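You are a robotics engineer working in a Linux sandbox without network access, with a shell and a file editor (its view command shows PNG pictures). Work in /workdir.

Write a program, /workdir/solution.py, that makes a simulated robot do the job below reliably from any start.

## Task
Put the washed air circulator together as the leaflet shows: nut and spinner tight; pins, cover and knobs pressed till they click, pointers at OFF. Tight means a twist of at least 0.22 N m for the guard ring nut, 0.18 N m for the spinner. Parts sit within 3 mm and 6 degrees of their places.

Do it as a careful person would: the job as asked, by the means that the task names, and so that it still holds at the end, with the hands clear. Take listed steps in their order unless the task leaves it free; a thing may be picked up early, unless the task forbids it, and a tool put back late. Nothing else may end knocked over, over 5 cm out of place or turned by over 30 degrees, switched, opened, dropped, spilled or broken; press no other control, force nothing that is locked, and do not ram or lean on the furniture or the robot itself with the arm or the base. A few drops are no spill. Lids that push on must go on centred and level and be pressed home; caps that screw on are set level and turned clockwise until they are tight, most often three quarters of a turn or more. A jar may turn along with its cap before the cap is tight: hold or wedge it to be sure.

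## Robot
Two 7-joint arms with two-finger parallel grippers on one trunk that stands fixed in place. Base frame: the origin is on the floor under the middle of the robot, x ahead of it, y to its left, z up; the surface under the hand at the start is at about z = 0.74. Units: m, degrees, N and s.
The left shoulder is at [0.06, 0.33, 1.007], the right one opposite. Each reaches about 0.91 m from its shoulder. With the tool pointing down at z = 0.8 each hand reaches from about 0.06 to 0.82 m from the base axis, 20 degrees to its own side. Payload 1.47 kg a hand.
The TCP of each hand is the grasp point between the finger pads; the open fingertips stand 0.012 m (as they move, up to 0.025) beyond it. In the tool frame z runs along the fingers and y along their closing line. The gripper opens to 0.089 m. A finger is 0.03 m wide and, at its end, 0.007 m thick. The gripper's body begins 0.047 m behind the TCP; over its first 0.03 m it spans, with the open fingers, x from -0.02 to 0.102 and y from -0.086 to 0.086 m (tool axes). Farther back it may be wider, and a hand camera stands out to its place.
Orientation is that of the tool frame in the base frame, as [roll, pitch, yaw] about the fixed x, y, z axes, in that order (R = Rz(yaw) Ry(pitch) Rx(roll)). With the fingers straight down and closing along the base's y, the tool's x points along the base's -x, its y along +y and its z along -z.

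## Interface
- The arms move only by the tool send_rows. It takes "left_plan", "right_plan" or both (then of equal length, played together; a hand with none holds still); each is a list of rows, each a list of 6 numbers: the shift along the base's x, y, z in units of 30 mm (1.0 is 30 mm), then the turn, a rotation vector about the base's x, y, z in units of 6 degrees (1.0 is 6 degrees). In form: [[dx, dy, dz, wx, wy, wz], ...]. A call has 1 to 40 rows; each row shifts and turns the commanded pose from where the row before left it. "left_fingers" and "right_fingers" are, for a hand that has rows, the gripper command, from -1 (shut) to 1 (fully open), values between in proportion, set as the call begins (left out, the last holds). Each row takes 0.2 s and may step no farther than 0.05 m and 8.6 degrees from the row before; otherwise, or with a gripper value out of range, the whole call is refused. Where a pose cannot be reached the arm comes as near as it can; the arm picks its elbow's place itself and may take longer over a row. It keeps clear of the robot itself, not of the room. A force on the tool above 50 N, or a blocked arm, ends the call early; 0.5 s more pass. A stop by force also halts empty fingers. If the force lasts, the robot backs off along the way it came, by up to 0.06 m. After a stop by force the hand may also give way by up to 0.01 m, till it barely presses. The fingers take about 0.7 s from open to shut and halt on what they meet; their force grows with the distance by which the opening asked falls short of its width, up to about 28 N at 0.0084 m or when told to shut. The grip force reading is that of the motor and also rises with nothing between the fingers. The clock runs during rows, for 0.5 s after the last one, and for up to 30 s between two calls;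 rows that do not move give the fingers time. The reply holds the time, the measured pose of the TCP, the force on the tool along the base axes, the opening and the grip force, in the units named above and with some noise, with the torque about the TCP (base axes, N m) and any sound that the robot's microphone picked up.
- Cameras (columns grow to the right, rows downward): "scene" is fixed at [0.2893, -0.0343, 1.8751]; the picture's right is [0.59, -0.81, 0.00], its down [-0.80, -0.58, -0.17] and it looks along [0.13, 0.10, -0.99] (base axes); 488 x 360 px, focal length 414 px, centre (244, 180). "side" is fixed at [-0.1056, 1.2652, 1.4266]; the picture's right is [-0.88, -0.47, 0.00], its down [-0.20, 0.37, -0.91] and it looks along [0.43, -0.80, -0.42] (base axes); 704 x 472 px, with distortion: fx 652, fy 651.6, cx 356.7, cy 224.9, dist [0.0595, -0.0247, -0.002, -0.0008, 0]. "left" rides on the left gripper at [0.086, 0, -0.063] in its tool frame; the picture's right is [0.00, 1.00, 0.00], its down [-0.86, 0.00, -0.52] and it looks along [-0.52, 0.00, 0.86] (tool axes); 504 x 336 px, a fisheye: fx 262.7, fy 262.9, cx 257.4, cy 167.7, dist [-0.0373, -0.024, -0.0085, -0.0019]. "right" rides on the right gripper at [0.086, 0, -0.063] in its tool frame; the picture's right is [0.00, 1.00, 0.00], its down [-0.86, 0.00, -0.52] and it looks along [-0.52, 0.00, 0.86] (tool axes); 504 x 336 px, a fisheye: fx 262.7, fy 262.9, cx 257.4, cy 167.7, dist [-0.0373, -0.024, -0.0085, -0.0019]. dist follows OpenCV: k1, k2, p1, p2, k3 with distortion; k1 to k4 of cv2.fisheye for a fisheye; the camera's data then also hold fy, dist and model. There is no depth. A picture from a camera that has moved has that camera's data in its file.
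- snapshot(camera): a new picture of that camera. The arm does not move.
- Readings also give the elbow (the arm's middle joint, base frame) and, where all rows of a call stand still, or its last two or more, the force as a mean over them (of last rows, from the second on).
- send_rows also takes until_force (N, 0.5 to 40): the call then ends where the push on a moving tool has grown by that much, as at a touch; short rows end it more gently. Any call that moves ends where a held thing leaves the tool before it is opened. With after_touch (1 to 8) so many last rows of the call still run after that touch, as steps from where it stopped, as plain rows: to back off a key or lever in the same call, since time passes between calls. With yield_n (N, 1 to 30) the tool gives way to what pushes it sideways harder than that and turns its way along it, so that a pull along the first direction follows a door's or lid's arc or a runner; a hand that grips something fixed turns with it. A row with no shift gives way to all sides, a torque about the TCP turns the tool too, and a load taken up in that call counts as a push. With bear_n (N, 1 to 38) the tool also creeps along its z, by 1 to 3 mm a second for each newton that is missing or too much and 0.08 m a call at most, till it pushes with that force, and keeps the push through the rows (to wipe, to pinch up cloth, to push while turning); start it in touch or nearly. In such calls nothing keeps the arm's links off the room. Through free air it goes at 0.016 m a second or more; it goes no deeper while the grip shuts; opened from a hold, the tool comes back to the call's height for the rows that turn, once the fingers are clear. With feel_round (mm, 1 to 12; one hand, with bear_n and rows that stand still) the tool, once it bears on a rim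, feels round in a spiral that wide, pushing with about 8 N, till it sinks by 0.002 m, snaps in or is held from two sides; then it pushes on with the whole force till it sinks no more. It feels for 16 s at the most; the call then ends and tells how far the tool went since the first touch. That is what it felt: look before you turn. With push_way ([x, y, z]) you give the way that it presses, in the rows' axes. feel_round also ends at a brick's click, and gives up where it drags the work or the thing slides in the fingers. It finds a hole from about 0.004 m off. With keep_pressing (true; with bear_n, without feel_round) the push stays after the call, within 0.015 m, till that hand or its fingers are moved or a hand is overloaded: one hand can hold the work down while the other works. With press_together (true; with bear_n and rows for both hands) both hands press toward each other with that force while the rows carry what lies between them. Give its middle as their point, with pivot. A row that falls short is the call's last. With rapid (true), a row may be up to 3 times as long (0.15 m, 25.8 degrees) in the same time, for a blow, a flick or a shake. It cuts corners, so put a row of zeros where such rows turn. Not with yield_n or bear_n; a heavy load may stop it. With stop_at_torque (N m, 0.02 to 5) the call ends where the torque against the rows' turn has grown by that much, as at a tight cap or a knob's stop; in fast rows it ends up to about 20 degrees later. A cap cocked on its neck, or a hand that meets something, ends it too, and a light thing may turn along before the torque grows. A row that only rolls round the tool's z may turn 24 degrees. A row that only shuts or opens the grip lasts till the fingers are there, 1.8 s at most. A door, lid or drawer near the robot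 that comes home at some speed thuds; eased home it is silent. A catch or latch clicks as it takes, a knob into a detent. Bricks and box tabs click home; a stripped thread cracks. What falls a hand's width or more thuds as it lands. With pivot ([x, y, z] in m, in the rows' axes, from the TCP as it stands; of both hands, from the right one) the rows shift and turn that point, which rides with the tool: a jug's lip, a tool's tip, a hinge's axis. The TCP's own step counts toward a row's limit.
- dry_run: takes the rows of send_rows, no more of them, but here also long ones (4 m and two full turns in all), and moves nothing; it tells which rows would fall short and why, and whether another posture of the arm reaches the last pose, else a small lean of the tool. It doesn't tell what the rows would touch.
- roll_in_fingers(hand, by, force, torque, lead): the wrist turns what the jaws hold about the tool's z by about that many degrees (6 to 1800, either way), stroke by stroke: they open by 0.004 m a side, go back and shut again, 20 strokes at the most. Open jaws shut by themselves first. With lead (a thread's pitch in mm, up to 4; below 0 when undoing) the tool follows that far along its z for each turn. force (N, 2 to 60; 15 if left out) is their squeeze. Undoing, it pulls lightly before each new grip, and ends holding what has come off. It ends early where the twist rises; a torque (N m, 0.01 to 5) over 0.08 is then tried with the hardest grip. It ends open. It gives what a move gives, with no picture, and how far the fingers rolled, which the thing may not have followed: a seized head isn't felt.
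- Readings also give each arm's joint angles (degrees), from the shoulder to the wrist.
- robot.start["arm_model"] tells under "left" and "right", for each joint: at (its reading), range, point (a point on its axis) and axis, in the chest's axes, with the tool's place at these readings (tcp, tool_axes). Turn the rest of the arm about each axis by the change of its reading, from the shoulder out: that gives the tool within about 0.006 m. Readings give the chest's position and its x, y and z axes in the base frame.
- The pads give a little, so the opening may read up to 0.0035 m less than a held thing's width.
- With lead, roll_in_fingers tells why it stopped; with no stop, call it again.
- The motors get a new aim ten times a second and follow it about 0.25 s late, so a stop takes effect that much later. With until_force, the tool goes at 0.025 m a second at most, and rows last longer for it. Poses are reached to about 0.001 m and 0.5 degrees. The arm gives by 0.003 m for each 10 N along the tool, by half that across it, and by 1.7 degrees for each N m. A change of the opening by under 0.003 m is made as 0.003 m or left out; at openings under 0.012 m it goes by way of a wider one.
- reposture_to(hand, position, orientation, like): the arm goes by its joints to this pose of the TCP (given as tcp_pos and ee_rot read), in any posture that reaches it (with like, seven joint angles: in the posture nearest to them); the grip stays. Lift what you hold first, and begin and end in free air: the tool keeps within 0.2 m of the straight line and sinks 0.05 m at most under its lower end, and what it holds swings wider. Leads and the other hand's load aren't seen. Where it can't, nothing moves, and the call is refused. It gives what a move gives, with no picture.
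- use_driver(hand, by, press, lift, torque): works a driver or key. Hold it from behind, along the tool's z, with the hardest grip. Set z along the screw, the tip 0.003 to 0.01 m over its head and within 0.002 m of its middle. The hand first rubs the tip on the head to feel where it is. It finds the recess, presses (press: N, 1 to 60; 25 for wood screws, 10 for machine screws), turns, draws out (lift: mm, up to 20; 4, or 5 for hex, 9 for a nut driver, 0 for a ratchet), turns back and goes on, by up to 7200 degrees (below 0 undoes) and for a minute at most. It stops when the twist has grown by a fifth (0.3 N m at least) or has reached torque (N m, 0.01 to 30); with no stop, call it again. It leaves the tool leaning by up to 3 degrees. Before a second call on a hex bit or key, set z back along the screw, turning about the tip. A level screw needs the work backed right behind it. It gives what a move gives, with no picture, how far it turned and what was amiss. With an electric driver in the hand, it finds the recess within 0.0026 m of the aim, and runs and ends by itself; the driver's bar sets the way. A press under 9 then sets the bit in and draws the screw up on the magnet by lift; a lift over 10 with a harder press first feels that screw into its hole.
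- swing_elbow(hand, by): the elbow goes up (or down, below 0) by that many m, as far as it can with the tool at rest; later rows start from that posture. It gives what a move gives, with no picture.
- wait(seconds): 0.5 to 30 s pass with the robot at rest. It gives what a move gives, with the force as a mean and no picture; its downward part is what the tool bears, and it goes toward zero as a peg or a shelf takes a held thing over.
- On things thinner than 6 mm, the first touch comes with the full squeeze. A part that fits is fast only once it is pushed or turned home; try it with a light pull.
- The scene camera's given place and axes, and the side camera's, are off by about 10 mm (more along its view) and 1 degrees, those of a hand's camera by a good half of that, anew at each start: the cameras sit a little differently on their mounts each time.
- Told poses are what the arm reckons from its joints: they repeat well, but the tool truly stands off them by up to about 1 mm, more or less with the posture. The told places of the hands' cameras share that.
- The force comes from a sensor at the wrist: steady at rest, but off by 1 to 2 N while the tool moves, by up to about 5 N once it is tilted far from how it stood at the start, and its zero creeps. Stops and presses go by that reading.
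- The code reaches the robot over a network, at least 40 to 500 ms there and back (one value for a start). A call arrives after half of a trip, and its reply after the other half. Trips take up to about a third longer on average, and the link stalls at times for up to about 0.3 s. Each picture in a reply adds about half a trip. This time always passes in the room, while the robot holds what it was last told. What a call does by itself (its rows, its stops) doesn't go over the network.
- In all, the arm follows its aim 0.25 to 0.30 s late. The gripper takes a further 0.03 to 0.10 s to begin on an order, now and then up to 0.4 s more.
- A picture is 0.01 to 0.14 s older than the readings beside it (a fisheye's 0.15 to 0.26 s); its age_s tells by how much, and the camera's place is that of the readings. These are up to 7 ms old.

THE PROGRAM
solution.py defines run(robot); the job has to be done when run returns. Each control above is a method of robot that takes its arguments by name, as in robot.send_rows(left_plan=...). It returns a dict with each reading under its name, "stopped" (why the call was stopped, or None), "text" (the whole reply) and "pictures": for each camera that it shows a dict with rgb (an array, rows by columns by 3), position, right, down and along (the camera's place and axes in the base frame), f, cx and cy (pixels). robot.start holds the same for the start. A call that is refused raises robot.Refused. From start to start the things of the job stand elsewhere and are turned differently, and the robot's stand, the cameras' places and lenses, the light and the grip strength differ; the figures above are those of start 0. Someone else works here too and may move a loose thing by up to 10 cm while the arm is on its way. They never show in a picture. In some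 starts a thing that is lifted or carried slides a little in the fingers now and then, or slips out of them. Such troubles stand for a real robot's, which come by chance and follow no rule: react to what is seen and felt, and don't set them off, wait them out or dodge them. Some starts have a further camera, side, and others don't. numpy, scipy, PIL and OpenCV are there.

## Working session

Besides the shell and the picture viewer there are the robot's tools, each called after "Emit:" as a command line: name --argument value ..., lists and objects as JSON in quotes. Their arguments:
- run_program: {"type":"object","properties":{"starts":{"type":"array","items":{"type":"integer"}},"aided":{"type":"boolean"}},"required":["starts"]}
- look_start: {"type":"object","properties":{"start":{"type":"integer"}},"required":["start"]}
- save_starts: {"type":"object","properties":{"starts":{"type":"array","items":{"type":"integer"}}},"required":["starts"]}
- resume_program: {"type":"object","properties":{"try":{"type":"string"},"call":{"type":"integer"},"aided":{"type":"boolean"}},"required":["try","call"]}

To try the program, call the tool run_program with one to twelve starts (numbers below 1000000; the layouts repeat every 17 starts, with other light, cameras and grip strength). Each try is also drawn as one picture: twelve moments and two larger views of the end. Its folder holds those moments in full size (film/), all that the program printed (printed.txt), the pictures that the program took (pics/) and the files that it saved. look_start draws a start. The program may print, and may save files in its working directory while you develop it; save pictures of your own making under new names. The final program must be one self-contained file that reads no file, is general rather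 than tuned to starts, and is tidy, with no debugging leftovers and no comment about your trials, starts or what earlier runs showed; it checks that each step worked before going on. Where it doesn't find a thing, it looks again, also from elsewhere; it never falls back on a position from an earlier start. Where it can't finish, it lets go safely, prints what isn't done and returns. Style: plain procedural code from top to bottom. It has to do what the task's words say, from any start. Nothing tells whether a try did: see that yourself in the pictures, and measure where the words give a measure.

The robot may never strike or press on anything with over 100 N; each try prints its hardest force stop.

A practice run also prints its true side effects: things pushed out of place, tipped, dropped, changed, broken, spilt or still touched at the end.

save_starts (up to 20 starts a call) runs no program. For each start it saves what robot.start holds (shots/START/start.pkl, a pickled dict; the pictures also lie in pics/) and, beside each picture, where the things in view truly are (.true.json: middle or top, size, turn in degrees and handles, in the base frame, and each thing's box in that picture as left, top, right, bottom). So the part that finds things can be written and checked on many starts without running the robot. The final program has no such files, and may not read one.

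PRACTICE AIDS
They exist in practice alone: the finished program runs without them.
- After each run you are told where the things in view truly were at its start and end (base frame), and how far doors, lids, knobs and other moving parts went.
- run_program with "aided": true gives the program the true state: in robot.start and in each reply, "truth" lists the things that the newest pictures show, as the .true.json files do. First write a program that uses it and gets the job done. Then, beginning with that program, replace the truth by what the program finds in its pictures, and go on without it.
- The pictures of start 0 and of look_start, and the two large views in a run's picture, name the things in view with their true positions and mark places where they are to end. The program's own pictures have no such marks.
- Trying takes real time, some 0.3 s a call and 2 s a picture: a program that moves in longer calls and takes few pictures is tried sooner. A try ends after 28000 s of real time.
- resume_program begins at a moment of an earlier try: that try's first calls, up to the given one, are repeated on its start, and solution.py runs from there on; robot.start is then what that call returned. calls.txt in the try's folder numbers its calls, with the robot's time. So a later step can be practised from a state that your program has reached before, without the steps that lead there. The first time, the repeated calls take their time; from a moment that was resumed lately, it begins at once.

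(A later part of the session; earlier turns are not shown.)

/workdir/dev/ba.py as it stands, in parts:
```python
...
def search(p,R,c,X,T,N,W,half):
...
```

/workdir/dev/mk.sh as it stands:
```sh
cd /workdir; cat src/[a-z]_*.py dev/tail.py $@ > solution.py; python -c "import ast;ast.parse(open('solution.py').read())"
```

```bash
cd /workdir/runs; sed -n 985,1042p 025_start1/log.txt | cut -c1-200; ls -la --time-style=full-iso 025_start1 | head; ls -la --time-style=full-iso 025_start5 | head -12; ls -la --time-style=full-iso ../solution.py
```

```text
1329.4 #801     > regard right
1329.4 #802      fit pin moved [ 0.3 -0.  -1.5] share 0.85 err [-0.1 -0.8 -1. ] true [0.664, 0.002, 0.911] yaw 43.0/-17 tilt 0/0
1329.4 #802      fit pin moved [ 0.3 -0.   2.5] share 0.90 err [-0.  -0.8 -1. ] true [0.664, 0.002, 0.911] yaw 43.0/-17 tilt 0/0
1329.4 #802      fit pin moved [ 0.3 -0.   6.5] share 0.90 err [-0.  -0.8 -1. ] true [0.664, 0.002, 0.911] yaw 43.0/-17 tilt 0/0
1329.4 #802       in hand [ 8.2 -0.1 43.3] err [-0.  -0.8 -1. ] true [0.664, 0.002, 0.911] yaw 43.0/-17 tilt 0/0
1331.2 #803     . send r 3 {'until_force': 6} (0.6633 -0.0130 0.9288 s87 l8) F [-0.49, 0.73, -0.34] Tz -0.01 o 0.0136 q3 2 q7 -64 ey -0.231  
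1332.4 #804     . send r 2  (0.6633 -0.0130 0.9290 s87 l8) F [-0.5, 0.7, -0.3] Tz -0.01 o 0.0136 q3 2 q7 -64 ey -0.231  
1333.6 #805     . send r 2  (0.6633 -0.0130 0.9290 s87 l8) F [-0.53, 0.68, -0.35] Tz -0.01 o 0.0136 q3 2 q7 -64 ey -0.231  
1334.7 #806     . send r 2  (0.6636 -0.0128 0.9267 s87 l8) F [-0.6, 0.7, -0.3] Tz -0.01 o 0.0136 q3 2 q7 -64 ey -0.231  
1335.9 #807     . send r 2  (0.6631 -0.0121 0.9239 s87 l8) F [-0.9, 0.7, -0.4] Tz -0.02 o 0.0136 q3 2 q7 -64 ey -0.231  
1337.1 #808     . send r 2  (0.6638 -0.0129 0.9219 s87 l8) F [-0.9, 1.0, -0.4] Tz -0.02 o 0.0136 q3 2 q7 -64 ey -0.231  
1337.1 #808   > work_in right pin 2
1338.3 #809    . send r 2  (0.6638 -0.0129 0.9220 s87 l8) F [-0.8, 1.0, -0.4] Tz -0.02 o 0.0136 q3 2 q7 -64 ey -0.231  
1339.5 #810    . send r 2  (0.6638 -0.0129 0.9220 s87 l8) F [-0.9, 1.0, -0.4] Tz -0.02 o 0.0136 q3 2 q7 -64 ey -0.231  
1340.6 #811    . send r 2  (0.6636 -0.0130 0.9198 s87 l8) F [-0.6, 0.8, -0.2] Tz -0.01 o 0.0136 q3 2 q7 -64 ey -0.231  
1341.8 #812    . send r 2  (0.6650 -0.0128 0.9192 s87 l8) F [0.1, 0.7, 2.3] Tz -0.03 o 0.0136 q3 2 q7 -64 ey -0.231  
1343.0 #813    . send r 2  (0.6651 -0.0128 0.9192 s87 l9) F [-2.1, -0.5, 5.1] Tz 0.01 o 0.0136 q3 2 q7 -64 ey -0.231  
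1344.2 #814    . send r 2  (0.6648 -0.0132 0.9187 s87 l9) F [-1.4, 0.3, 7.4] Tz -0.01 o 0.0136 q3 2 q7 -64 ey -0.232  
1345.4 #815    . send r 2  (0.6648 -0.0134 0.9182 s87 l9) F [-1.1, 0.2, 9.6] Tz 0.01 o 0.0136 q3 3 q7 -64 ey -0.233  
1346.5 #816    . send r 2  (0.6648 -0.0133 0.9179 s87 l9) F [-1.5, -0.9, 10.8] Tz 0.01 o 0.0136 q3 3 q7 -64 ey -0.233  
1347.7 #817    . send r 2  (0.6646 -0.0134 0.9176 s87 l9) F [-1.3, -0.2, 12.0] Tz 0.0 o 0.0136 q3 3 q7 -64 ey -0.233  
1348.9 #818    . send r 2  (0.6647 -0.0136 0.9174 s87 l9) F [-2.7, -1.2, 15.2] Tz 0.02 o 0.0136 q3 3 q7 -64 ey -0.234  
1350.1 #819    . send r 2  (0.6645 -0.0137 0.9171 s87 l10) F [-1.8, -0.3, 17.2] Tz 0.0 o 0.0136 q3 3 q7 -64 ey -0.234  
1351.3 #820    . send r 2  (0.6644 -0.0137 0.9164 s87 l10) F [-1.2, 0.3, 18.4] Tz 0.0 o 0.0136 q3 3 q7 -64 ey -0.235  
1352.5 #821    . send r 2  (0.6644 -0.0137 0.9162 s87 l10) F [-2.0, 0.0, 19.8] Tz 0.01 o 0.0136 q3 3 q7 -64 ey -0.235  
1352.5 #821    > let_go right
1353.6 #822     . send r 2  (0.6649 -0.0131 0.9166 s87 l9) F [2.2, 2.2, 1.5] Tz -0.06 o 0.0136 q3 3 q7 -64 ey -0.232  
1354.8 #823     . send r 1 {'right_fingers': -0.5135135135135135} (0.6644 -0.0138 0.9156 s87 l9) F [0.05, 1.07, 0.01] Tz -0.01 o 0.0217 q3 3 q7 -64 ey -0.232  
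1356.7 #824     . send r 6  (0.6646 -0.0142 0.9458 s87 l9) F [-0.4, 0.9, -0.5] Tz -0.02 o 0.0217 q3 3 q7 -63 ey -0.232  
1356.7 #824   > press pin 2
1357.9 #825    . send r 1  (0.6643 -0.0140 0.9551 s87 l9) F [-0.5, 0.9, -0.2] Tz -0.02 o 0.0217 q3 3 q7 -63 ey -0.233  
1360.8 #826    . repo r 0  (0.2999 -0.3303 0.9999 s0 l5) F [-0.7, 0.9, -0.4] Tz -0.01 o 0.0217 q3 0 q7 -0 ey -0.330  
1362.0 #827    . send r 2  (0.3002 -0.3302 1.0001 s-0 l5) F [-0.6, 0.9, -0.2] Tz -0.01 o 0.0217 q3 -0 q7 0 ey -0.329  
1364.2 #828    . repo l 0  (0.6402 0.0141 0.9899 s-28 l20) F [0.1, -0.8, -0.8] Tz 0.03 o 0.0425 q3 -1 q7 0 ey 0.252  
1365.4 #829    . send l 2  (0.6403 0.0154 0.9713 s-29 l20) F [-0.3, -0.5, -0.1] Tz 0.04 o 0.0425 q3 -0 q7 -1 ey 0.253  
1366.7 #830    . send l 1 {'left_fingers': 1.0} (0.6408 0.0159 0.9712 s-29 l20) F [-0.08, -0.55, -0.29] Tz 0.03 o 0.0887 q3 -0 q7 -1 ey 0.253  
1366.7 #831    fit pin 2 moved [-0.6  0.3  0. ] share 0.97 err [-1.2 -0.2 -1.4] true [0.666, 0.002, 0.89] yaw 42.0/-18 tilt 2/1
1368.6 #832    . send l 1 {'left_fingers': -1.0} (0.6408 0.0159 0.9712 s-29 l20) F [-0.06, -0.55, -0.34] Tz 0.03 o 0.0 q3 -0 q7 -1 ey 0.253  
1369.7 #833    . send l 1  (0.6407 0.0161 0.9806 s-29 l20) F [-0.2, -0.5, -0.6] Tz 0.02 o 0.0 q3 -0 q7 -1 ey 0.254  
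1371.0 #834    . repo l 0  (0.6713 -0.0019 0.9799 s-30 l16) F [0.0, -0.7, -0.5] Tz 0.01 o 0.0 q3 0 q7 -2 ey 0.233  
1372.4 #835    . send l 3  (0.6711 -0.0015 0.9493 s-30 l16) F [-0.3, -0.4, -0.3] Tz 0.02 o 0.0 q3 0 q7 -2 ey 0.232  
1374.0 #836    . send l 4 {'until_force': 6} (0.6710 -0.0027 0.9386 s-30 l16) F [0.0, -0.55, -0.58] Tz 0.01 o 0.0 q3 1 q7 -2 ey 0.231  
1375.2 #837    . send l 2  (0.6709 -0.0027 0.9357 s-30 l16) F [0.0, -0.5, -0.5] Tz 0.02 o 0.0 q3 1 q7 -2 ey 0.231  
1376.4 #838    . send l 2  (0.6711 -0.0012 0.9327 s-30 l16) F [0.1, -0.6, -0.2] Tz 0.02 o 0.0 q3 1 q7 -2 ey 0.232  
1377.6 #839    . send l 2  (0.6717 -0.0021 0.9309 s-30 l16) F [0.3, 0.9, 2.0] Tz 0.01 o 0.0 q3 1 q7 -2 ey 0.231  
1378.8 #840    . send l 2  (0.6718 -0.0022 0.9309 s-30 l16) F [0.6, -0.1, 4.5] Tz 0.02 o 0.0 q3 1 q7 -2 ey 0.231  
1379.9 #841    . send l 2  (0.6718 -0.0021 0.9308 s-30 l16) F [-0.6, 0.5, 7.4] Tz 0.02 o 0.0 q3 1 q7 -2 ey 0.231  
1381.1 #842    . send l 2  (0.6722 -0.0025 0.9305 s-30 l16) F [-0.8, 0.6, 10.3] Tz 0.02 o 0.0 q3 1 q7 -2 ey 0.231  
1382.2 #843    . send l 2  (0.6727 -0.0027 0.9304 s-30 l17) F [-0.6, 0.3, 13.1] Tz 0.03 o 0.0 q3 1 q7 -2 ey 0.232  
1383.4 #844    . send l 2  (0.6732 -0.0028 0.9305 s-30 l17) F [-0.4, 0.0, 15.9] Tz 0.02 o 0.0 q3 1 q7 -2 ey 0.232  
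1384.6 #845    . send l 2  (0.6734 -0.0028 0.9304 s-30 l17) F [0.3, -0.7, 18.8] Tz 0.03 o 0.0 q3 1 q7 -2 ey 0.232  
1385.8 #846    . send l 2  (0.6741 -0.0032 0.9300 s-30 l17) F [0.5, -0.9, 21.2] Tz 0.03 o 0.0 q3 1 q7 -3 ey 0.232  
1387.0 #847    . send l 2  (0.6746 -0.0037 0.9300 s-30 l17) F [-0.1, -0.6, 23.5] Tz 0.02 o 0.0 q3 1 q7 -3 ey 0.232  
1388.2 #848    . send l 2  (0.6747 -0.0038 0.9298 s-30 l18) F [-0.6, 0.6, 25.6] Tz 0.01 o 0.0 q3 1 q7 -2 ey 0.231  
1392.4 #849    . send l 15 {'bear_n': 38, 'push_way': [0, 0, -1]} (0.6766 -0.0057 0.9302 s-30 l18) F [-4.36, 1.04, 36.06] Tz 0.02 o 0.0 q3 1 q7 -2 ey 0.231 stopped in row 15 (left hand): the arm was b
1393.8 #850    . send l 3  (0.6713 -0.0025 0.9502 s-30 l16) F [0.0, -0.6, -0.9] Tz 0.02 o 0.0 q3 1 q7 -1 ey 0.232  
1393.8 #850    ! press Setback('the pin did not click')
1393.8 #850   ! fit_pin Setback('the pin did not click')
total 11428
drwxr-xr-x  4 agent agent    4096 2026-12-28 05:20:36.480858590 +0000 .
drwxr-xr-x 63 agent agent    4096 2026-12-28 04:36:46.280976710 +0000 ..
-rw-r--r--  1 agent agent   22600 1970-01-01 00:00:00.000000000 +0000 calls.txt
drwxr-xr-x  2 agent agent    4096 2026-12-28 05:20:36.364858595 +0000 film
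-rw-r--r--  1 agent agent 1456720 1970-01-01 00:00:00.000000000 +0000 film.png
-rw-r--r--  1 agent agent  138186 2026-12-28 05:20:00.509452316 +0000 log.txt
drwxr-xr-x  2 agent agent   12288 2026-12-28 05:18:29.709269455 +0000 pics
-rw-r--r--  1 agent agent     247 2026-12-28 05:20:00.509452316 +0000 printed.txt
-rw-r--r--  1 agent agent 9962494 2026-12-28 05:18:29.720864283 +0000 snaps.pks
total 17668
drwxr-xr-x  4 agent agent     4096 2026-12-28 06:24:12.952687197 +0000 .
drwxr-xr-x 63 agent agent     4096 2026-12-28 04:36:46.280976710 +0000 ..
-rw-r--r--  1 agent agent    38574 1970-01-01 00:00:00.000000000 +0000 calls.txt
drwxr-xr-x  2 agent agent     4096 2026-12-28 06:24:12.764687205 +0000 film
-rw-r--r--  1 agent agent  1426527 1970-01-01 00:00:00.000000000 +0000 film.png
-rw-r--r--  1 agent agent   226774 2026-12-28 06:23:04.153034214 +0000 log.txt
drwxr-xr-x  2 agent agent    16384 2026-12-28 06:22:19.610713598 +0000 pics
-rw-r--r--  1 agent agent      460 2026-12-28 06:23:04.153034214 +0000 printed.txt
-rw-r--r--  1 agent agent 16273379 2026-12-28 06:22:19.616692287 +0000 snaps.pks
-rw-r--r--  1 agent agent    73932 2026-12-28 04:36:45.430276460 +0000 solution.py
-rw-r--r-- 1 agent agent 73932 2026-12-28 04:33:02.247630775 +0000 ../solution.py
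```

```bash
cd /workdir/runs; cat > ../dev/clicks.py <<'EOF'
import re,sys,glob
for d in sorted(glob.glob(f'/workdir/runs/{sys.argv[1]}_start*'),key=lambda d:int(d.split('start')[1])):
    out=[]; cur=''; prev=''; first=None
    for l in open(d+'/log.txt'):
        m=re.search(r'> (press|work_in \w+) (\w+ ?\d?)',l)
        if m: cur=m.group(1)[0]+':'+m.group(2).strip().replace(' ',''); first=None
        m=re.search(r'\. send (\w) .*\(([-\d.]+) ([-\d.]+) ([-\d.]+) s(-?\d+) l(-?\d+)\) F \[([-\d.]+), ([-\d.]+), ([-\d.]+)\]',l)
        if m:
            x,y,z=map(float,m.group(2,3,4)); fz=float(m.group(9))
            if fz>1.5 and first is None: first=(x,y)
            if 'snap' in l or 'bear_n' in l:
                out.append('%s %s l%s %s%s d%.0f'%(cur,m.group(1),m.group(6),'>%.0f'%prev if 'snap' in l else 'NO','B' if 'bear_n' in l else '',1000*((x-first[0])**2+(y-first[1])**2)**.5 if first else -1))
            prev=fz
    print(d.split('/')[-1],' | '.join(out))
EOF
python ../dev/clicks.py 025
```

```text
025_start0 p:knob1 r l0 >20 d0 | p:knob2 l l0 >26B d1 | p:pin1 r l2 >24 d1 | p:pin2 r l-0 >23 d1 | w:pin3 r l26 >15 d1 | p:cover l l0 >15 d0
025_start1 p:knob1 l l0 >23 d1 | p:knob2 r l1 >23 d1 | w:pin1 r l1 >14 d0 | p:pin2 l l18 NOB d6 | p:pin2 l l18 NOB d4 | p:pin2 l l18 NOB d5 | p:pin2 l l18 NOB d6 | p:pin2 l l18 NOB d6 | p:pin2 l l18 NOB d5 | p:pin2 l l18 NOB d6
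025_start2 p:knob1 l l2 >28B d1 | p:knob2 l l0 >23 d0 | p:pin1 l l2 >22 d1 | p:pin2 l l18 NOB d6 | p:pin2 l l18 >17 d0
025_start3 p:knob1 l l1 >23 d1 | p:knob2 l l1 >28B d1 | p:pin1 l l1 >22 d1 | w:pin2 l l33 >17 d1 | w:pin3 l l33 >18 d0 | p:cover l l18 >27B d1
025_start4 p:knob1 l l1 >24 d1 | p:knob2 l l0 >20 d0 | w:pin1 r l2 >19 d1 | p:pin2 l l18 NOB d7 | p:pin2 l l18 NOB d7 | p:pin2 l l17 >16 d3 | w:pin3 r l41 >13 d1 | p:cover l l1 >23 d0
025_start5 p:knob1 l l0 >26B d1 | p:knob2 l l1 >27B d1 | w:pin1 r l9 >14 d1 | w:pin2 r l33 >16 d1
025_start7 p:knob1 l l0 >19 d1 | p:knob2 l l0 >19 d0 | w:pin1 r l1 >16 d1 | p:pin2 l l18 NOB d5 | p:pin2 l l17 >13 d1 | p:pin3 l l1 >20 d1 | p:cover l l1 >15 d1
025_start8 p:knob1 r l1 >26B d0 | p:knob2 r l1 >19 d1 | w:pin1 r l1 >16 d2 | p:pin2 r l-0 >18 d1 | p:pin3 l l1 NOB d4 | p:pin3 l l1 >14 d1 | p:cover l l0 >18 d0
025_start9 p:knob1 l l0 >27B d1 | p:knob2 l l1 >19 d0 | p:pin1 l l1 >21 d1 | w:pin2 l l33 >14 d1 | w:pin3 l l33 >17 d0 | p:cover l l25 >14 d0
025_start12 p:knob1 l l0 >20 d1 | p:knob2 r l1 >20 d1 | w:pin1 r l1 >12 d1 | p:pin2 l l26 >25 d0
025_start14 p:knob1 l l0 >16 d1 | p:knob2 l l1 >19 d0 | w:pin1 r l9 >17 d1 | p:pin2 l l34 >25 d1 | p:pin3 l l26 NOB d6 | p:pin3 l l26 NOB d5 | p:pin3 l l27 NOB d4 | p:pin3 l l26 NOB d5 | p:pin3 l l27 NOB d6 | p:pin3 l l26 NOB d5 | p:pin3 l l25 >14 d1 | p:cover l l25 >13 d0
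025_start16 p:knob1 l l0 >24 d1 | p:knob2 l l0 >17 d43 | p:pin1 l l1 >21 d1 | w:pin2 l l33 >12 d1 | w:pin3 l l25 >11 d1 | p:cover l l16 >12 d0
```

```bash
cd /workdir/runs; for s in 14 4 8; do echo "== $s"; grep -v " \. " 025_start$s/log.txt | grep -A1 "> press pin" | grep fit | cut -c1-200; done; echo; sed -n 1645,1695p 025_start14/log.txt | cut -c1-170
```

```text
== 14
1767.3 #1037    fit pin 2 moved [-0.9  0.1 -0. ] share 0.73 err [-1.5  0.3 -0.1] true [0.768, 0.004, 0.89] yaw -91.0/-91 tilt 1/1
2036.3 #1223    fit pin 3 moved [-0.5  0.3 -0. ] share 1.00 err [ 0.2  0.7 -0.1] true [0.77, 0.174, 0.89] yaw 87.0/-1 tilt 1/1
2077.0 #1250    fit pin 3 moved [ 0.7 -0.5  0. ] share 0.97 err [ 0.4 -0.1 -0.1] true [0.771, 0.174, 0.89] yaw 86.0/-1 tilt 3/1
2116.9 #1277    fit pin 3 moved [ 0.8 -0.4  0. ] share 1.00 err [ 0.4  0.1 -0.1] true [0.771, 0.174, 0.89] yaw 84.0/-1 tilt 3/1
2155.6 #1304    fit pin 3 moved [ 0.9 -0.3  0. ] share 1.00 err [ 0.6  0.1 -0.1] true [0.771, 0.174, 0.89] yaw 83.0/-1 tilt 3/1
2193.7 #1330    fit pin 3 moved [ 0.9 -0.7 -0. ] share 0.97 err [ 0.5 -0.2 -0.1] true [0.771, 0.174, 0.89] yaw 82.0/-1 tilt 3/1
2232.1 #1357    fit pin 3 moved [ 0.8 -0.3  0. ] share 0.97 err [ 0.5  0.1 -0.1] true [0.771, 0.174, 0.89] yaw 79.0/-1 tilt 3/1
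2271.4 #1384    fit pin 3 moved [ 0.4 -0.4 -0. ] share 1.00 err [0.1 0.1 0.9] true [0.771, 0.174, 0.889] yaw 80.0/-1 tilt 2/1
== 4
1424.7 #950    fit pin 2 moved [ 0.8 -0.9  0. ] share 0.97 err [ 0.7 -0.6  0.3] true [0.668, 0.003, 0.89] yaw -9.0/-137 tilt 0/0
1456.5 #976    fit pin 2 moved [ 0.6 -0.5  0. ] share 0.97 err [ 0.4 -0.2  0.3] true [0.668, 0.003, 0.89] yaw -10.0/-137 tilt 1/0
1489.4 #1002    fit pin 2 moved [ 1.1 -0.7  0. ] share 0.93 err [ 1.  -0.4  2.3] true [0.668, 0.003, 0.888] yaw -23.0/-137 tilt 2/0
== 8
1728.1 #1207    fit pin 2 moved [-0.9  0.1  0. ] share 1.00 err [-1.2  0.3 -0.4] true [0.517, 0.054, 0.89] yaw -129.0/-226 tilt 1/0
1958.7 #1384    fit pin 3 moved [3.3 0.  0. ] share 0.97 err [ 0.9  0.4 -1.7] true [0.52, 0.224, 0.89] yaw 1.0/-151 tilt 2/0
1988.8 #1407    fit pin 3 moved [ 2.9 -0.   0. ] share 0.97 err [0.5 0.3 0.3] true [0.52, 0.224, 0.888] yaw 1.0/-151 tilt 2/0

2232.1 #1357    fit pin 3 moved [ 0.8 -0.3  0. ] share 0.97 err [ 0.5  0.1 -0.1] true [0.771, 0.174, 0.89] yaw 79.0/-1 tilt 3/1
2234.2 #1358    . send l 1 {'left_fingers': -1.0} (0.7255 0.1849 0.9607 s-12 l36) F [-1.02, 0.24, -0.2] Tz -0.04 o 0.0 q3 0 q7 -0 ey 0.297  
2235.3 #1359    . send l 1  (0.7259 0.1848 0.9816 s-12 l36) F [-0.9, 0.3, -0.4] Tz -0.04 o 0.0 q3 0 q7 -0 ey 0.298  
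2236.9 #1360    . repo l 0  (0.7745 0.1726 0.9814 s-15 l24) F [-1.2, 0.1, -0.2] Tz -0.01 o 0.0 q3 1 q7 -3 ey 0.287  
2239.1 #1361    . send l 3  (0.7746 0.1741 0.9532 s-15 l24) F [-1.2, 0.2, -0.2] Tz 0.0 o 0.0 q3 1 q7 -4 ey 0.287  
2240.8 #1362    . send l 4 {'until_force': 6} (0.7745 0.1729 0.9394 s-15 l24) F [-1.0, 0.08, -0.09] Tz 0.02 o 0.0 q3 1 q7 -3 ey 0.286  
2242.0 #1363    . send l 2  (0.7745 0.1728 0.9360 s-15 l24) F [-1.0, 0.1, -0.2] Tz 0.0 o 0.0 q3 1 q7 -3 ey 0.286  
2243.2 #1364    . send l 2  (0.7748 0.1727 0.9329 s-15 l24) F [-1.1, 0.2, -0.1] Tz -0.01 o 0.0 q3 1 q7 -3 ey 0.286  
2244.4 #1365    . send l 2  (0.7742 0.1730 0.9319 s-15 l24) F [-0.2, -0.1, 2.3] Tz -0.01 o 0.0 q3 1 q7 -3 ey 0.286  
2245.6 #1366    . send l 2  (0.7745 0.1730 0.9318 s-15 l24) F [-2.2, 0.4, 5.8] Tz -0.01 o 0.0 q3 1 q7 -3 ey 0.286  
2246.8 #1367    . send l 2  (0.7752 0.1729 0.9319 s-15 l24) F [-0.9, 0.1, 7.3] Tz -0.02 o 0.0 q3 1 q7 -3 ey 0.286  
2248.0 #1368    . send l 2  (0.7753 0.1728 0.9318 s-15 l25) F [-2.2, 0.3, 10.1] Tz -0.01 o 0.0 q3 1 q7 -3 ey 0.286  
2249.2 #1369    . send l 2  (0.7757 0.1727 0.9317 s-15 l25) F [-0.9, -0.2, 12.3] Tz -0.01 o 0.0 q3 1 q7 -3 ey 0.286  
2250.4 #1370    . send l 2  (0.7762 0.1724 0.9314 s-15 l25) F [-1.4, -0.2, 15.0] Tz 0.0 o 0.0 q3 1 q7 -3 ey 0.286  
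2251.6 #1371    . send l 2  (0.7770 0.1722 0.9310 s-15 l25) F [-1.1, -0.2, 17.2] Tz -0.01 o 0.0 q3 1 q7 -3 ey 0.286  
2252.8 #1372    . send l 2  (0.7776 0.1719 0.9308 s-15 l26) F [-0.5, -0.3, 19.7] Tz -0.01 o 0.0 q3 1 q7 -3 ey 0.286  
2254.0 #1373    . send l 2  (0.7785 0.1717 0.9302 s-15 l26) F [-1.0, -0.3, 22.0] Tz -0.01 o 0.0 q3 1 q7 -3 ey 0.286  
2255.2 #1374    . send l 2  (0.7787 0.1717 0.9301 s-15 l26) F [-2.1, -0.2, 24.6] Tz 0.0 o 0.0 q3 1 q7 -3 ey 0.286  
2256.4 #1375    . send l 2  (0.7786 0.1716 0.9301 s-15 l26) F [-0.2, -0.1, 25.2] Tz 0.0 o 0.0 q3 1 q7 -3 ey 0.286  
2257.6 #1376    . send l 2  (0.7787 0.1716 0.9300 s-15 l26) F [-1.2, -0.5, 26.1] Tz 0.01 o 0.0 q3 1 q7 -3 ey 0.286  
2261.8 #1377    . send l 15 {'bear_n': 38, 'push_way': [0, 0, -1]} (0.7796 0.1721 0.9301 s-15 l26) F [-7.95, 0.85, 36.61] Tz 0.01 o 0.0 q3 1 q7 -3 ey 0.286 stopped in row
2263.4 #1378    . send l 4  (0.7747 0.1734 0.9539 s-15 l24) F [-1.0, 0.1, -0.1] Tz -0.01 o 0.0 q3 2 q7 -4 ey 0.287  
2263.4 #1378    ! press Setback('the pin did not click')
2263.4 #1378   ! fit_pin Setback('the pin did not click')
2263.4 #1378  > recover
2264.6 #1379   . send l 1 {'left_fingers': -0.8648648648648649} (0.7743 0.1725 0.9540 s-15 l24) F [-1.05, 0.02, -0.14] Tz 0.0 o 0.006 q3 2 q7 -4 ey 0.287  
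2266.6 #1380   . send l 6  (0.7742 0.1726 0.9839 s-15 l24) F [-1.1, 0.2, -0.3] Tz 0.0 o 0.006 q3 2 q7 -3 ey 0.288  
2266.6 #1380  > fit_pin pin 3
2266.6 #1380   > press pin 3
2268.7 #1381    . repo l 0  (0.7252 0.1844 0.9812 s-12 l36) F [-1.3, 0.2, -0.3] Tz -0.02 o 0.006 q3 0 q7 0 ey 0.299  
2269.8 #1382    . send l 2  (0.7258 0.1846 0.9615 s-13 l36) F [-1.2, 0.3, -0.2] Tz -0.03 o 0.006 q3 1 q7 -0 ey 0.298  
2271.4 #1383    . send l 1 {'left_fingers': 1.0} (0.7258 0.1846 0.9616 s-13 l36) F [-1.25, 0.29, -0.27] Tz -0.03 o 0.0888 q3 1 q7 -0 ey 0.298  
2271.4 #1384    fit pin 3 moved [ 0.4 -0.4 -0. ] share 1.00 err [0.1 0.1 0.9] true [0.771, 0.174, 0.889] yaw 80.0/-1 tilt 2/1
2273.5 #1385    . send l 1 {'left_fingers': -1.0} (0.7258 0.1847 0.9615 s-13 l36) F [-1.26, 0.29, -0.29] Tz -0.02 o 0.0 q3 1 q7 -0 ey 0.298  
2274.5 #1386    . send l 1  (0.7255 0.1846 0.9808 s-13 l36) F [-1.1, 0.3, -0.2] Tz -0.03 o 0.0 q3 1 q7 -0 ey 0.299  
2276.1 #1387    . repo l 0  (0.7745 0.1730 0.9811 s-15 l24) F [-1.2, 0.1, -0.3] Tz 0.0 o 0.0 q3 2 q7 -3 ey 0.288  
2277.5 #1388    . send l 3  (0.7736 0.1732 0.9524 s-15 l24) F [-0.8, 0.3, -0.4] Tz -0.01 o 0.0 q3 2 q7 -3 ey 0.288  
2279.2 #1389    . send l 4 {'until_force': 6} (0.7747 0.1722 0.9401 s-15 l24) F [-1.17, 0.13, -0.2] Tz 0.01 o 0.0 q3 1 q7 -3 ey 0.286  
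2280.4 #1390    . send l 2  (0.7739 0.1736 0.9374 s-15 l24) F [-1.1, 0.2, -0.1] Tz 0.0 o 0.0 q3 1 q7 -3 ey 0.287  
2281.6 #1391    . send l 2  (0.7737 0.1724 0.9344 s-15 l24) F [-1.1, 0.1, -0.1] Tz -0.01 o 0.0 q3 1 q7 -3 ey 0.286  
2282.8 #1392    . send l 2  (0.7741 0.1737 0.9316 s-15 l24) F [-1.1, -0.1, 0.0] Tz 0.01 o 0.0 q3 1 q7 -3 ey 0.286  
2284.0 #1393    . send l 2  (0.7743 0.1735 0.9306 s-15 l25) F [-1.7, 0.4, 2.6] Tz -0.02 o 0.0 q3 1 q7 -3 ey 0.286  
2285.2 #1394    . send l 2  (0.7747 0.1733 0.9305 s-15 l24) F [-2.9, 0.7, 6.2] Tz -0.01 o 0.0 q3 1 q7 -3 ey 0.286  
2286.4 #1395    . send l 2  (0.7746 0.1733 0.9304 s-15 l25) F [-2.2, 0.6, 8.2] Tz -0.02 o 0.0 q3 1 q7 -3 ey 0.286  
2287.6 #1396    . send l 2  (0.7748 0.1733 0.9303 s-15 l25) F [-1.5, 0.1, 10.2] Tz -0.01 o 0.0 q3 1 q7 -3 ey 0.286  
2288.8 #1397    . send l 2  (0.7752 0.1733 0.9300 s-15 l25) F [-2.4, 0.3, 13.1] Tz -0.01 o 0.0 q3 1 q7 -3 ey 0.286  
2290.0 #1398    . send l 2  (0.7751 0.1734 0.9286 s-15 l25) F [-2.4, 0.2, 14.4] Tz -0.01 o 0.0 q3 1 q7 -3 ey 0.286  
2291.2 #1399    . send l 2  (0.7751 0.1731 0.9274 s-15 l25) F [-2.5, 0.1, 16.0] Tz 0.0 o 0.0 q3 1 q7 -3 ey 0.286  {'heard': 'snap'}
2293.2 #1400    . send l 6  (0.7745 0.1731 0.9558 s-15 l24) F [-0.6, 0.0, -0.2] Tz -0.01 o 0.0 q3 1 q7 -3 ey 0.287  
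2293.2 #1400  > fit_cover cover
2293.2 #1400   > find cover
```

```bash
cd /workdir/dev; cat res.py; cat e2.py; cat v.py
```

```text
# python res.py RUN:START SNAPCALL body.py  -> solution.py that restores the state of that snapshot and runs body's go()
import sys,pickle,base64,subprocess
from v import *
P=loadp(sys.argv[1]); p=P[int(sys.argv[2])]; st=s.link['robot'].start
def plain(x):
    if isinstance(x,np.ndarray): return 'np.array(%r)'%x.tolist()
    if isinstance(x,dict): return '{'+', '.join('%r: %s'%(k,plain(v)) for k,v in x.items())+'}'
    if isinstance(x,(tuple,list)): return '('+''.join(plain(v)+', ' for v in x)+')'
    if isinstance(x,(np.floating,np.integer)): return repr(x.item())
    return repr(x)
state={k:p.get(k) for k in('mount','where','held','fixed','fast','turns','bench','extra')}
state['start']={k:st[k] for k in('chest position','arm_model')}
txt='\nSTATE = '+plain(state)+'\n'+open(sys.argv[3]).read()+'''
def run(robot):
    r=DevRobot(robot); now=robot.start; r.start=dict(now,**STATE['start']); link['robot']=r; note(now); link['bench']=STATE['bench']
    for k in('mount','where','held','fixed','fast','turns'): globals()[k].update(STATE[k])
    for k,v in (STATE['extra'] or {}).items(): globals()[k].update(v)
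    for h in HANDS: aim[h]=tool(h)
    try: go()
    except Exception as e:
        dlog(traceback.format_exc()); print(repr(e))
'''
open('/tmp/extra.py','w').write(txt); subprocess.run(['sh','/workdir/dev/mk.sh','/tmp/extra.py'])
def go():
    link['hand']='left'
    persist(fit_cover,'cover',tries=3)
    for h in HANDS: park(h)
    for t in DEV['truth']: dlog(t['name'],t['centre'],t['yaw'],t['tilt'])
import sys,pickle,glob,types,time,json,os
import numpy as np,cv2
src=''.join(open(f).read() for f in sorted(glob.glob('/workdir/src/[a-z]_*.py')))
s=types.ModuleType('s'); exec(compile(src,'/tmp/all.py','exec'),s.__dict__); open('/tmp/all.py','w').write(src)
np.set_printoptions(precision=2,suppress=True,linewidth=200)
def load(d):
    P=pickle.load(open(d+'/snaps.pkl','rb')); S=int(d.rstrip('/').split('start')[-1])
    st=pickle.load(open(f'/workdir/shots/{S%17}/start.pkl','rb')); s.link['robot']=types.SimpleNamespace(start=st)
    V={}
    for n,p in P.items():
        h=p.get('hand','right'); s.note(p['read']); V[n]=s.view_of(h,p); V[n]['raw']=p['rgb']
    for h in s.HANDS: s.mount[h]=np.zeros(6)
    s.where.clear()
    return V
def overlay(v,name,frame,size=420,window=2,pad=8):
    pts,pix,ac,n=s.match(v,name,frame,window)
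    tc=s.inverse(s.eye(v))@frame
    allp=s.edges(s.kind(name),s.inverse(tc)[:3,3])[0]; allp=allp[s.in_sight(v,s.apply(frame,allp))]
    if len(allp)<2: return np.zeros((size,size,3),np.uint8)
    U=s.project(v,s.apply(tc,allp)); u=s.project(v,s.apply(tc,pts))
    lo,hi=U.min(0)-pad,U.max(0)+pad; k=min(size/(hi-lo).max(),9); lo=(lo+hi)/2-size/k/2
    im=cv2.warpAffine(v['rgb'],np.array([[k,0,-lo[0]*k],[0,k,-lo[1]*k]]),(size,size),flags=cv2.INTER_CUBIC)
    im=np.clip(im*min(2.0,235/max(np.percentile(im,99),1)),0,255).astype(np.uint8)
    for a in U: cv2.circle(im,tuple(np.round((a-lo)*k).astype(int)),1,(255,0,255),-1)
    for a,b in zip(u,pix): cv2.circle(im,tuple(np.round((a-lo)*k).astype(int)),1,(255,0,0) if np.linalg.norm(a-b)>0.8 else (0,255,0),-1)
    return np.ascontiguousarray(im[::-1,::-1])
def label(im,t): cv2.putText(im,str(t),(4,im.shape[0]-6),0,0.5,(255,255,0),1); return im
def sheet(ims,f='/tmp/a.png',w=4):
    ims=list(ims)
    while len(ims)%w: ims.append(np.zeros_like(ims[0]))
    cv2.imwrite(f,np.vstack([np.hstack(ims[i:i+w]) for i in range(0,len(ims),w)])[...,::-1])
def xyw(F): return np.r_[F[:3,3]*1000,s.heading(F[:3,0])]
from scipy.spatial.transform import Rotation
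NAMES={'fan body':'body','rear guard':'rear guard','fan impeller':'impeller','front guard':'front guard','guard ring nut':'nut','spinner':'spinner','centre cover':'cover','locking pin':'pin','control knob':'knob','guard tray':'tray','blade tray':'tray'}
def truth_frames(T):
    out=[]
    for t in T:
        k=NAMES.get(t['name'])
        if not k: continue
        c=np.array(t['centre'],float); yaw=t['yaw']+90; z=t['foot_top_z'][0]
        off={'body':0.025,'rear guard':-0.0043,'front guard':0.009}.get(k,0)
        F=s.upright(c[0],c[1],z,yaw)@s.upright(off)
        if k=='pin' and t['tilt']>45:
            F=s.upright(*c,t['yaw'])@s.nudge(np.r_[0,0,0,0,np.radians(t['tilt']),0])@s.upright(z=-0.0135)
        out.append((k,F,t))
    return out
def calibrate(V,hands='LR'):
    for H in hands:
        vs=[V[f'{H}cal{i}'] for i in range(6)]
        B=[F for k,F,t in truth_frames(vs[2]['truth']) if k=='body'][0]
        F,q=s.fit('body',B,vs,s.FLAT,(20,14,9,6,4,3,2,2),calibrate=True); s.where['body']=F
def loadp(d):
    if not os.path.exists(d): d=glob.glob('/workdir/runs/%03d_start%s'%(int(d.split(':')[0]),d.split(':')[1]))[0]
    S=int(d.rstrip('/').split('start')[-1]); s.link['robot']=types.SimpleNamespace(start=pickle.load(open(f'/workdir/shots/{S%17}/start.pkl','rb')))
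    P={}
    with open(d+'/snaps.pks','rb') as f:
        while True:
            try: p=pickle.load(f)
            except EOFError: break
            P[p['call']]=p
    return P
def use(p):
    p=dict(p,rgb=cv2.imdecode(p['rgb'],1)); s.note(p['read']); v=s.view_of(p['hand'],p); v['raw']=p['rgb']
    for k in ('mount','where','held','fixed'): getattr(s,k).clear(); getattr(s,k).update(p[k])
    s.link['bench']=p.get('bench',p['where'].get('body'))
    return v
def nearest_truth(v,k,F):
    G=[g for kk,g,_ in truth_frames(v['truth'] or []) if kk==k]
    return min(G,key=lambda g:s.length((g-F)[:3,3])) if G else None
```

```bash
cd /workdir/runs; grep -n -v " \. " 025_start2/log.txt | sed -n '/fit_pin pin 3/,$p' | cut -c1-210 | head -90
```

```text
1180:1627.5 #967  > fit_pin pin 3
1181:1627.5 #967   > find pin 3
1182:1627.5 #967    > survey right 0
1191:1640.8 #977     fit tray moved [0.1 0.2 0. ] share 0.97 err [-0.1  1.2  0. ] true [0.59, -0.195, 0.75] yaw -90.0/-90 tilt 0/0
1192:1640.8 #977      seen cover(-69,-171) pin 3(-147,-289)
1193:1640.8 #977   > study_pins pin 3
1200:1655.0 #986      pin 3 err [-0.3  0.1  0. ] true [0.456, -0.196, 0.751] yaw 92.0/179 tilt 91/90
1201:1655.0 #986   > stand_up pin 3
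1202:1655.0 #986    choose pin 3 cost 6.47 right (0.4366 -0.1954 0.7729 s-1 l52) (0.4910 -0.2085 0.7867 s15 l-38)
1203:1655.0 #986    > lay_out pin 3
1204:1655.0 #986     > any_grip right pin 3
1205:1655.0 #986       grip (0.4495 -0.1837 0.7798 s89 l0) (0.014, np.float64(0.018015921446990213)) crowd 0.5079551363339011 strain 0.019069803436663278
1209:1666.0 #989     > grasp right pin 3 0.014 0.0015 0.002
1223:1683.5 #1002      ! grasp Setback('the fingers did not close on the pin')
1224:1683.5 #1002     ! lay_out Setback('the fingers did not close on the pin')
1225:1683.5 #1002    ! stand_up Setback('the fingers did not close on the pin')
1226:1683.5 #1002   ! fit_pin Setback('the fingers did not close on the pin')
1227:1683.5 #1002  > recover
1230:1686.7 #1004  > fit_pin pin 3
1231:1686.7 #1004   > find pin 3
1232:1686.7 #1004    > survey right 0
1238:1695.5 #1011     fit tray moved [0.1 0.2 0. ] share 1.00 err [-0.  1.  0.] true [0.59, -0.195, 0.75] yaw -90.0/-90 tilt 0/0
1239:1695.5 #1011      seen cover(-69,-171) pin 3(-145,-287)
1240:1695.5 #1011   > study_pins pin 3
1247:1709.4 #1020      pin 3 err [-0.5  0.5  0. ] true [0.459, -0.195, 0.751] yaw 91.0/179 tilt 91/90
1248:1709.4 #1020   > stand_up pin 3
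1249:1709.4 #1020    choose pin 3 cost 1.82 right (0.4370 -0.1940 0.7718 s-1 l57) (0.4903 -0.2089 0.7890 s15 l-33)
1250:1709.4 #1020    > pick right pin 3
1255:1716.8 #1025     fit pin 3 moved [-0.7  0.2  0. ] share 0.98 err [-1.2  0.7  0. ] true [0.459, -0.195, 0.751] yaw 91.0/179 tilt 91/90
1256:1716.8 #1025     > grasp right pin 3 0.014
1265:1728.2 #1033     > regard right
1266:1728.2 #1034      fit pin moved [ 0.3 -0.2 -0. ] share 0.81 err [-0.9  0.7  0. ] true [0.459, -0.195, 0.751] yaw 89.0/178 tilt 91/90
1267:1728.2 #1034       in hand [ 1.5  0.7 40.8] err [-0.9  0.7  0. ] true [0.459, -0.195, 0.751] yaw 89.0/178 tilt 91/90
1269:1730.7 #1035    > insert right 0.006 0.0025
1275:1742.9 #1041     > regard right
1276:1742.9 #1042      fit pin moved [-0.1  0.5 -1. ] share 0.52 err [-4.4 -0.5 -1.3] true [0.475, -0.214, 0.785] yaw 43.0/-255 tilt 31/1
1277:1742.9 #1042      fit pin moved [-0.1  0.5  3. ] share 0.58 err [-4.4 -0.5 -1.2] true [0.475, -0.214, 0.785] yaw 43.0/-255 tilt 31/1
1278:1742.9 #1042      fit pin moved [ 0.2 -1.  -4.2] share 0.14 err [ -4.   -1.9 -12.4] true [0.475, -0.214, 0.785] yaw 43.0/-255 tilt 31/1
1279:1742.9 #1042       in hand [ 2.   0.2 41.6] err [-4.4 -0.5 -1.2] true [0.475, -0.214, 0.785] yaw 43.0/-255 tilt 31/1
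1287:1752.3 #1049     > regard right
1288:1752.3 #1050      fit pin moved [ 0.  -0.1  0.2] share 0.52 err [-4.5 -0.5 -1.4] true [0.475, -0.214, 0.772] yaw 42.0/-255 tilt 31/0
1289:1752.3 #1050      fit pin moved [ 0.  -0.1  4.1] share 0.52 err [-4.5 -0.5 -1.5] true [0.475, -0.214, 0.772] yaw 42.0/-255 tilt 31/0
1290:1752.3 #1050      fit pin moved [ 0.  -0.1  3.5] share 0.30 err [-4.5 -0.5 -6.1] true [0.475, -0.214, 0.772] yaw 42.0/-255 tilt 31/0
1291:1752.3 #1050       in hand [ 2.   0.2 41.6] err [-4.5 -0.4 -1.6] true [0.475, -0.214, 0.772] yaw 42.0/-255 tilt 31/0
1292:1752.3 #1050     > caught right
1302:1764.4 #1059    > let_go right
1306:1768.9 #1062   > study_pins pin 3
1315:1784.0 #1073    ! study_pins Setback('the pin is not where it was')
1316:1784.0 #1073   ! fit_pin Setback('the pin is not where it was')
1317:1784.0 #1073  > recover
1318:1784.0 #1073  > fit_pin pin 3
1319:1784.0 #1073   > find pin 3
1320:1784.0 #1073    > survey right 0
1325:1791.2 #1079     fit tray moved [0.2 0.1 0. ] share 0.96 err [-0.6  0.4  0. ] true [0.589, -0.194, 0.75] yaw -90.0/-90 tilt 0/0
1326:1791.2 #1079      seen cover(-71,-170) pin 3(-122,-297)
1327:1791.2 #1079   > study_pins pin 3
1334:1805.6 #1088      pin 3 err [-0.4  0.8  0. ] true [0.507, -0.201, 0.751] yaw 114.0/21 tilt 91/90
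1335:1805.6 #1088   > stand_up pin 3
1336:1805.6 #1088    choose pin 3 cost 8.37 right (0.5245 -0.1934 0.7729 s-159 l52) (0.4895 -0.2079 0.7867 s15 l-38)
1337:1805.6 #1088    > lay_out pin 3
1338:1805.6 #1088     > any_grip right pin 3
1339:1805.6 #1088       grip (0.5077 -0.1997 0.7715 s21 l0) (0.014, np.float64(0.018000376793027788)) crowd 0.0 strain 0.023442809625099727
1343:1817.5 #1091     > grasp right pin 3 0.014 0.0015 0.002
1370:1853.4 #1117     > let_go right
1374:1857.9 #1120    > study_pins pin 3
1385:1878.8 #1133       pin 3 err [0.3 0.5 0. ] true [0.659, -0.118, 0.751] yaw 24.0/-71 tilt 91/90
1386:1878.8 #1133    choose pin 3 cost 1.63 right (0.6655 -0.1356 0.7729 s109 l52) (0.4895 -0.2079 0.7867 s15 l-38)
1387:1878.8 #1133    > pick right pin 3
1392:1888.3 #1138     fit pin 3 moved [ 0.4 -0.4  0. ] share 0.91 err [0.6 0.1 0. ] true [0.659, -0.118, 0.751] yaw 24.0/-72 tilt 91/90
1393:1888.3 #1138     > grasp right pin 3 0.014
1402:1899.6 #1146     > regard right
1403:1899.6 #1147      fit pin moved [ 0.4 -0.2  0. ] share 0.77 err [ 0.  -0.1  0. ] true [0.66, -0.118, 0.751] yaw 24.0/-72 tilt 91/90
1404:1899.6 #1147       in hand [ 2.9  0.1 38.9] err [ 0.  -0.1  0. ] true [0.66, -0.118, 0.751] yaw 24.0/-72 tilt 91/90
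1406:1902.1 #1148    > insert right 0.006 0.0025
1410:1909.1 #1151     > regard right
1411:1909.1 #1152      fit pin moved [-0.1  0.3 -3.2] share 0.73 err [-0.2  1.   0.5] true [0.468, -0.214, 0.782] yaw -155.0/-256 tilt 0/0
1412:1909.1 #1152      fit pin moved [-0.1  0.3  0.8] share 0.73 err [-0.2  1.   0.5] true [0.468, -0.214, 0.782] yaw -155.0/-256 tilt 0/0
1413:1909.1 #1152      fit pin moved [-0.1  0.3  4.8] share 0.73 err [-0.1  1.   0.5] true [0.468, -0.214, 0.782] yaw -155.0/-256 tilt 0/0
1414:1909.1 #1152       in hand [ 4.9 -0.3 41.4] err [-0.2  1.   0.5] true [0.468, -0.214, 0.782] yaw -155.0/-256 tilt 0/0
1423:1919.7 #1160    > let_go right
1427:1924.1 #1163   > study_pins pin 3
1436:1939.0 #1174      pin 3 err [0.5 0.1 0.5] true [0.468, -0.214, 0.76] yaw -155.0/-90 tilt 0/0
1437:1939.0 #1174   > bring pin 3 0.003 0.0015
1438:1939.0 #1174    choose pin 3 cost 1.34 right (0.4618 -0.2139 0.7920 s-0 l40) (0.6627 0.1708 0.9270 s45 l40)
1439:1939.0 #1174    > locate right
1444:1951.3 #1180     fit front guard moved [ 0.6 -1.2  0.2] share 0.56 err [-0.7  0.4  0.2] true [0.611, 0.089, 0.903] yaw -91.0/-91 tilt 0/0
1445:1951.3 #1180    > pick right pin 3
1449:1958.5 #1184     fit pin 3 moved [-0.7  0.   0. ] share 1.00 err [-0.2  0.1  0.5] true [0.468, -0.214, 0.76] yaw -155.0/-90 tilt 0/0
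1450:1958.5 #1184     > grasp right pin 3 0.014
1459:1969.7 #1192     > regard right
```

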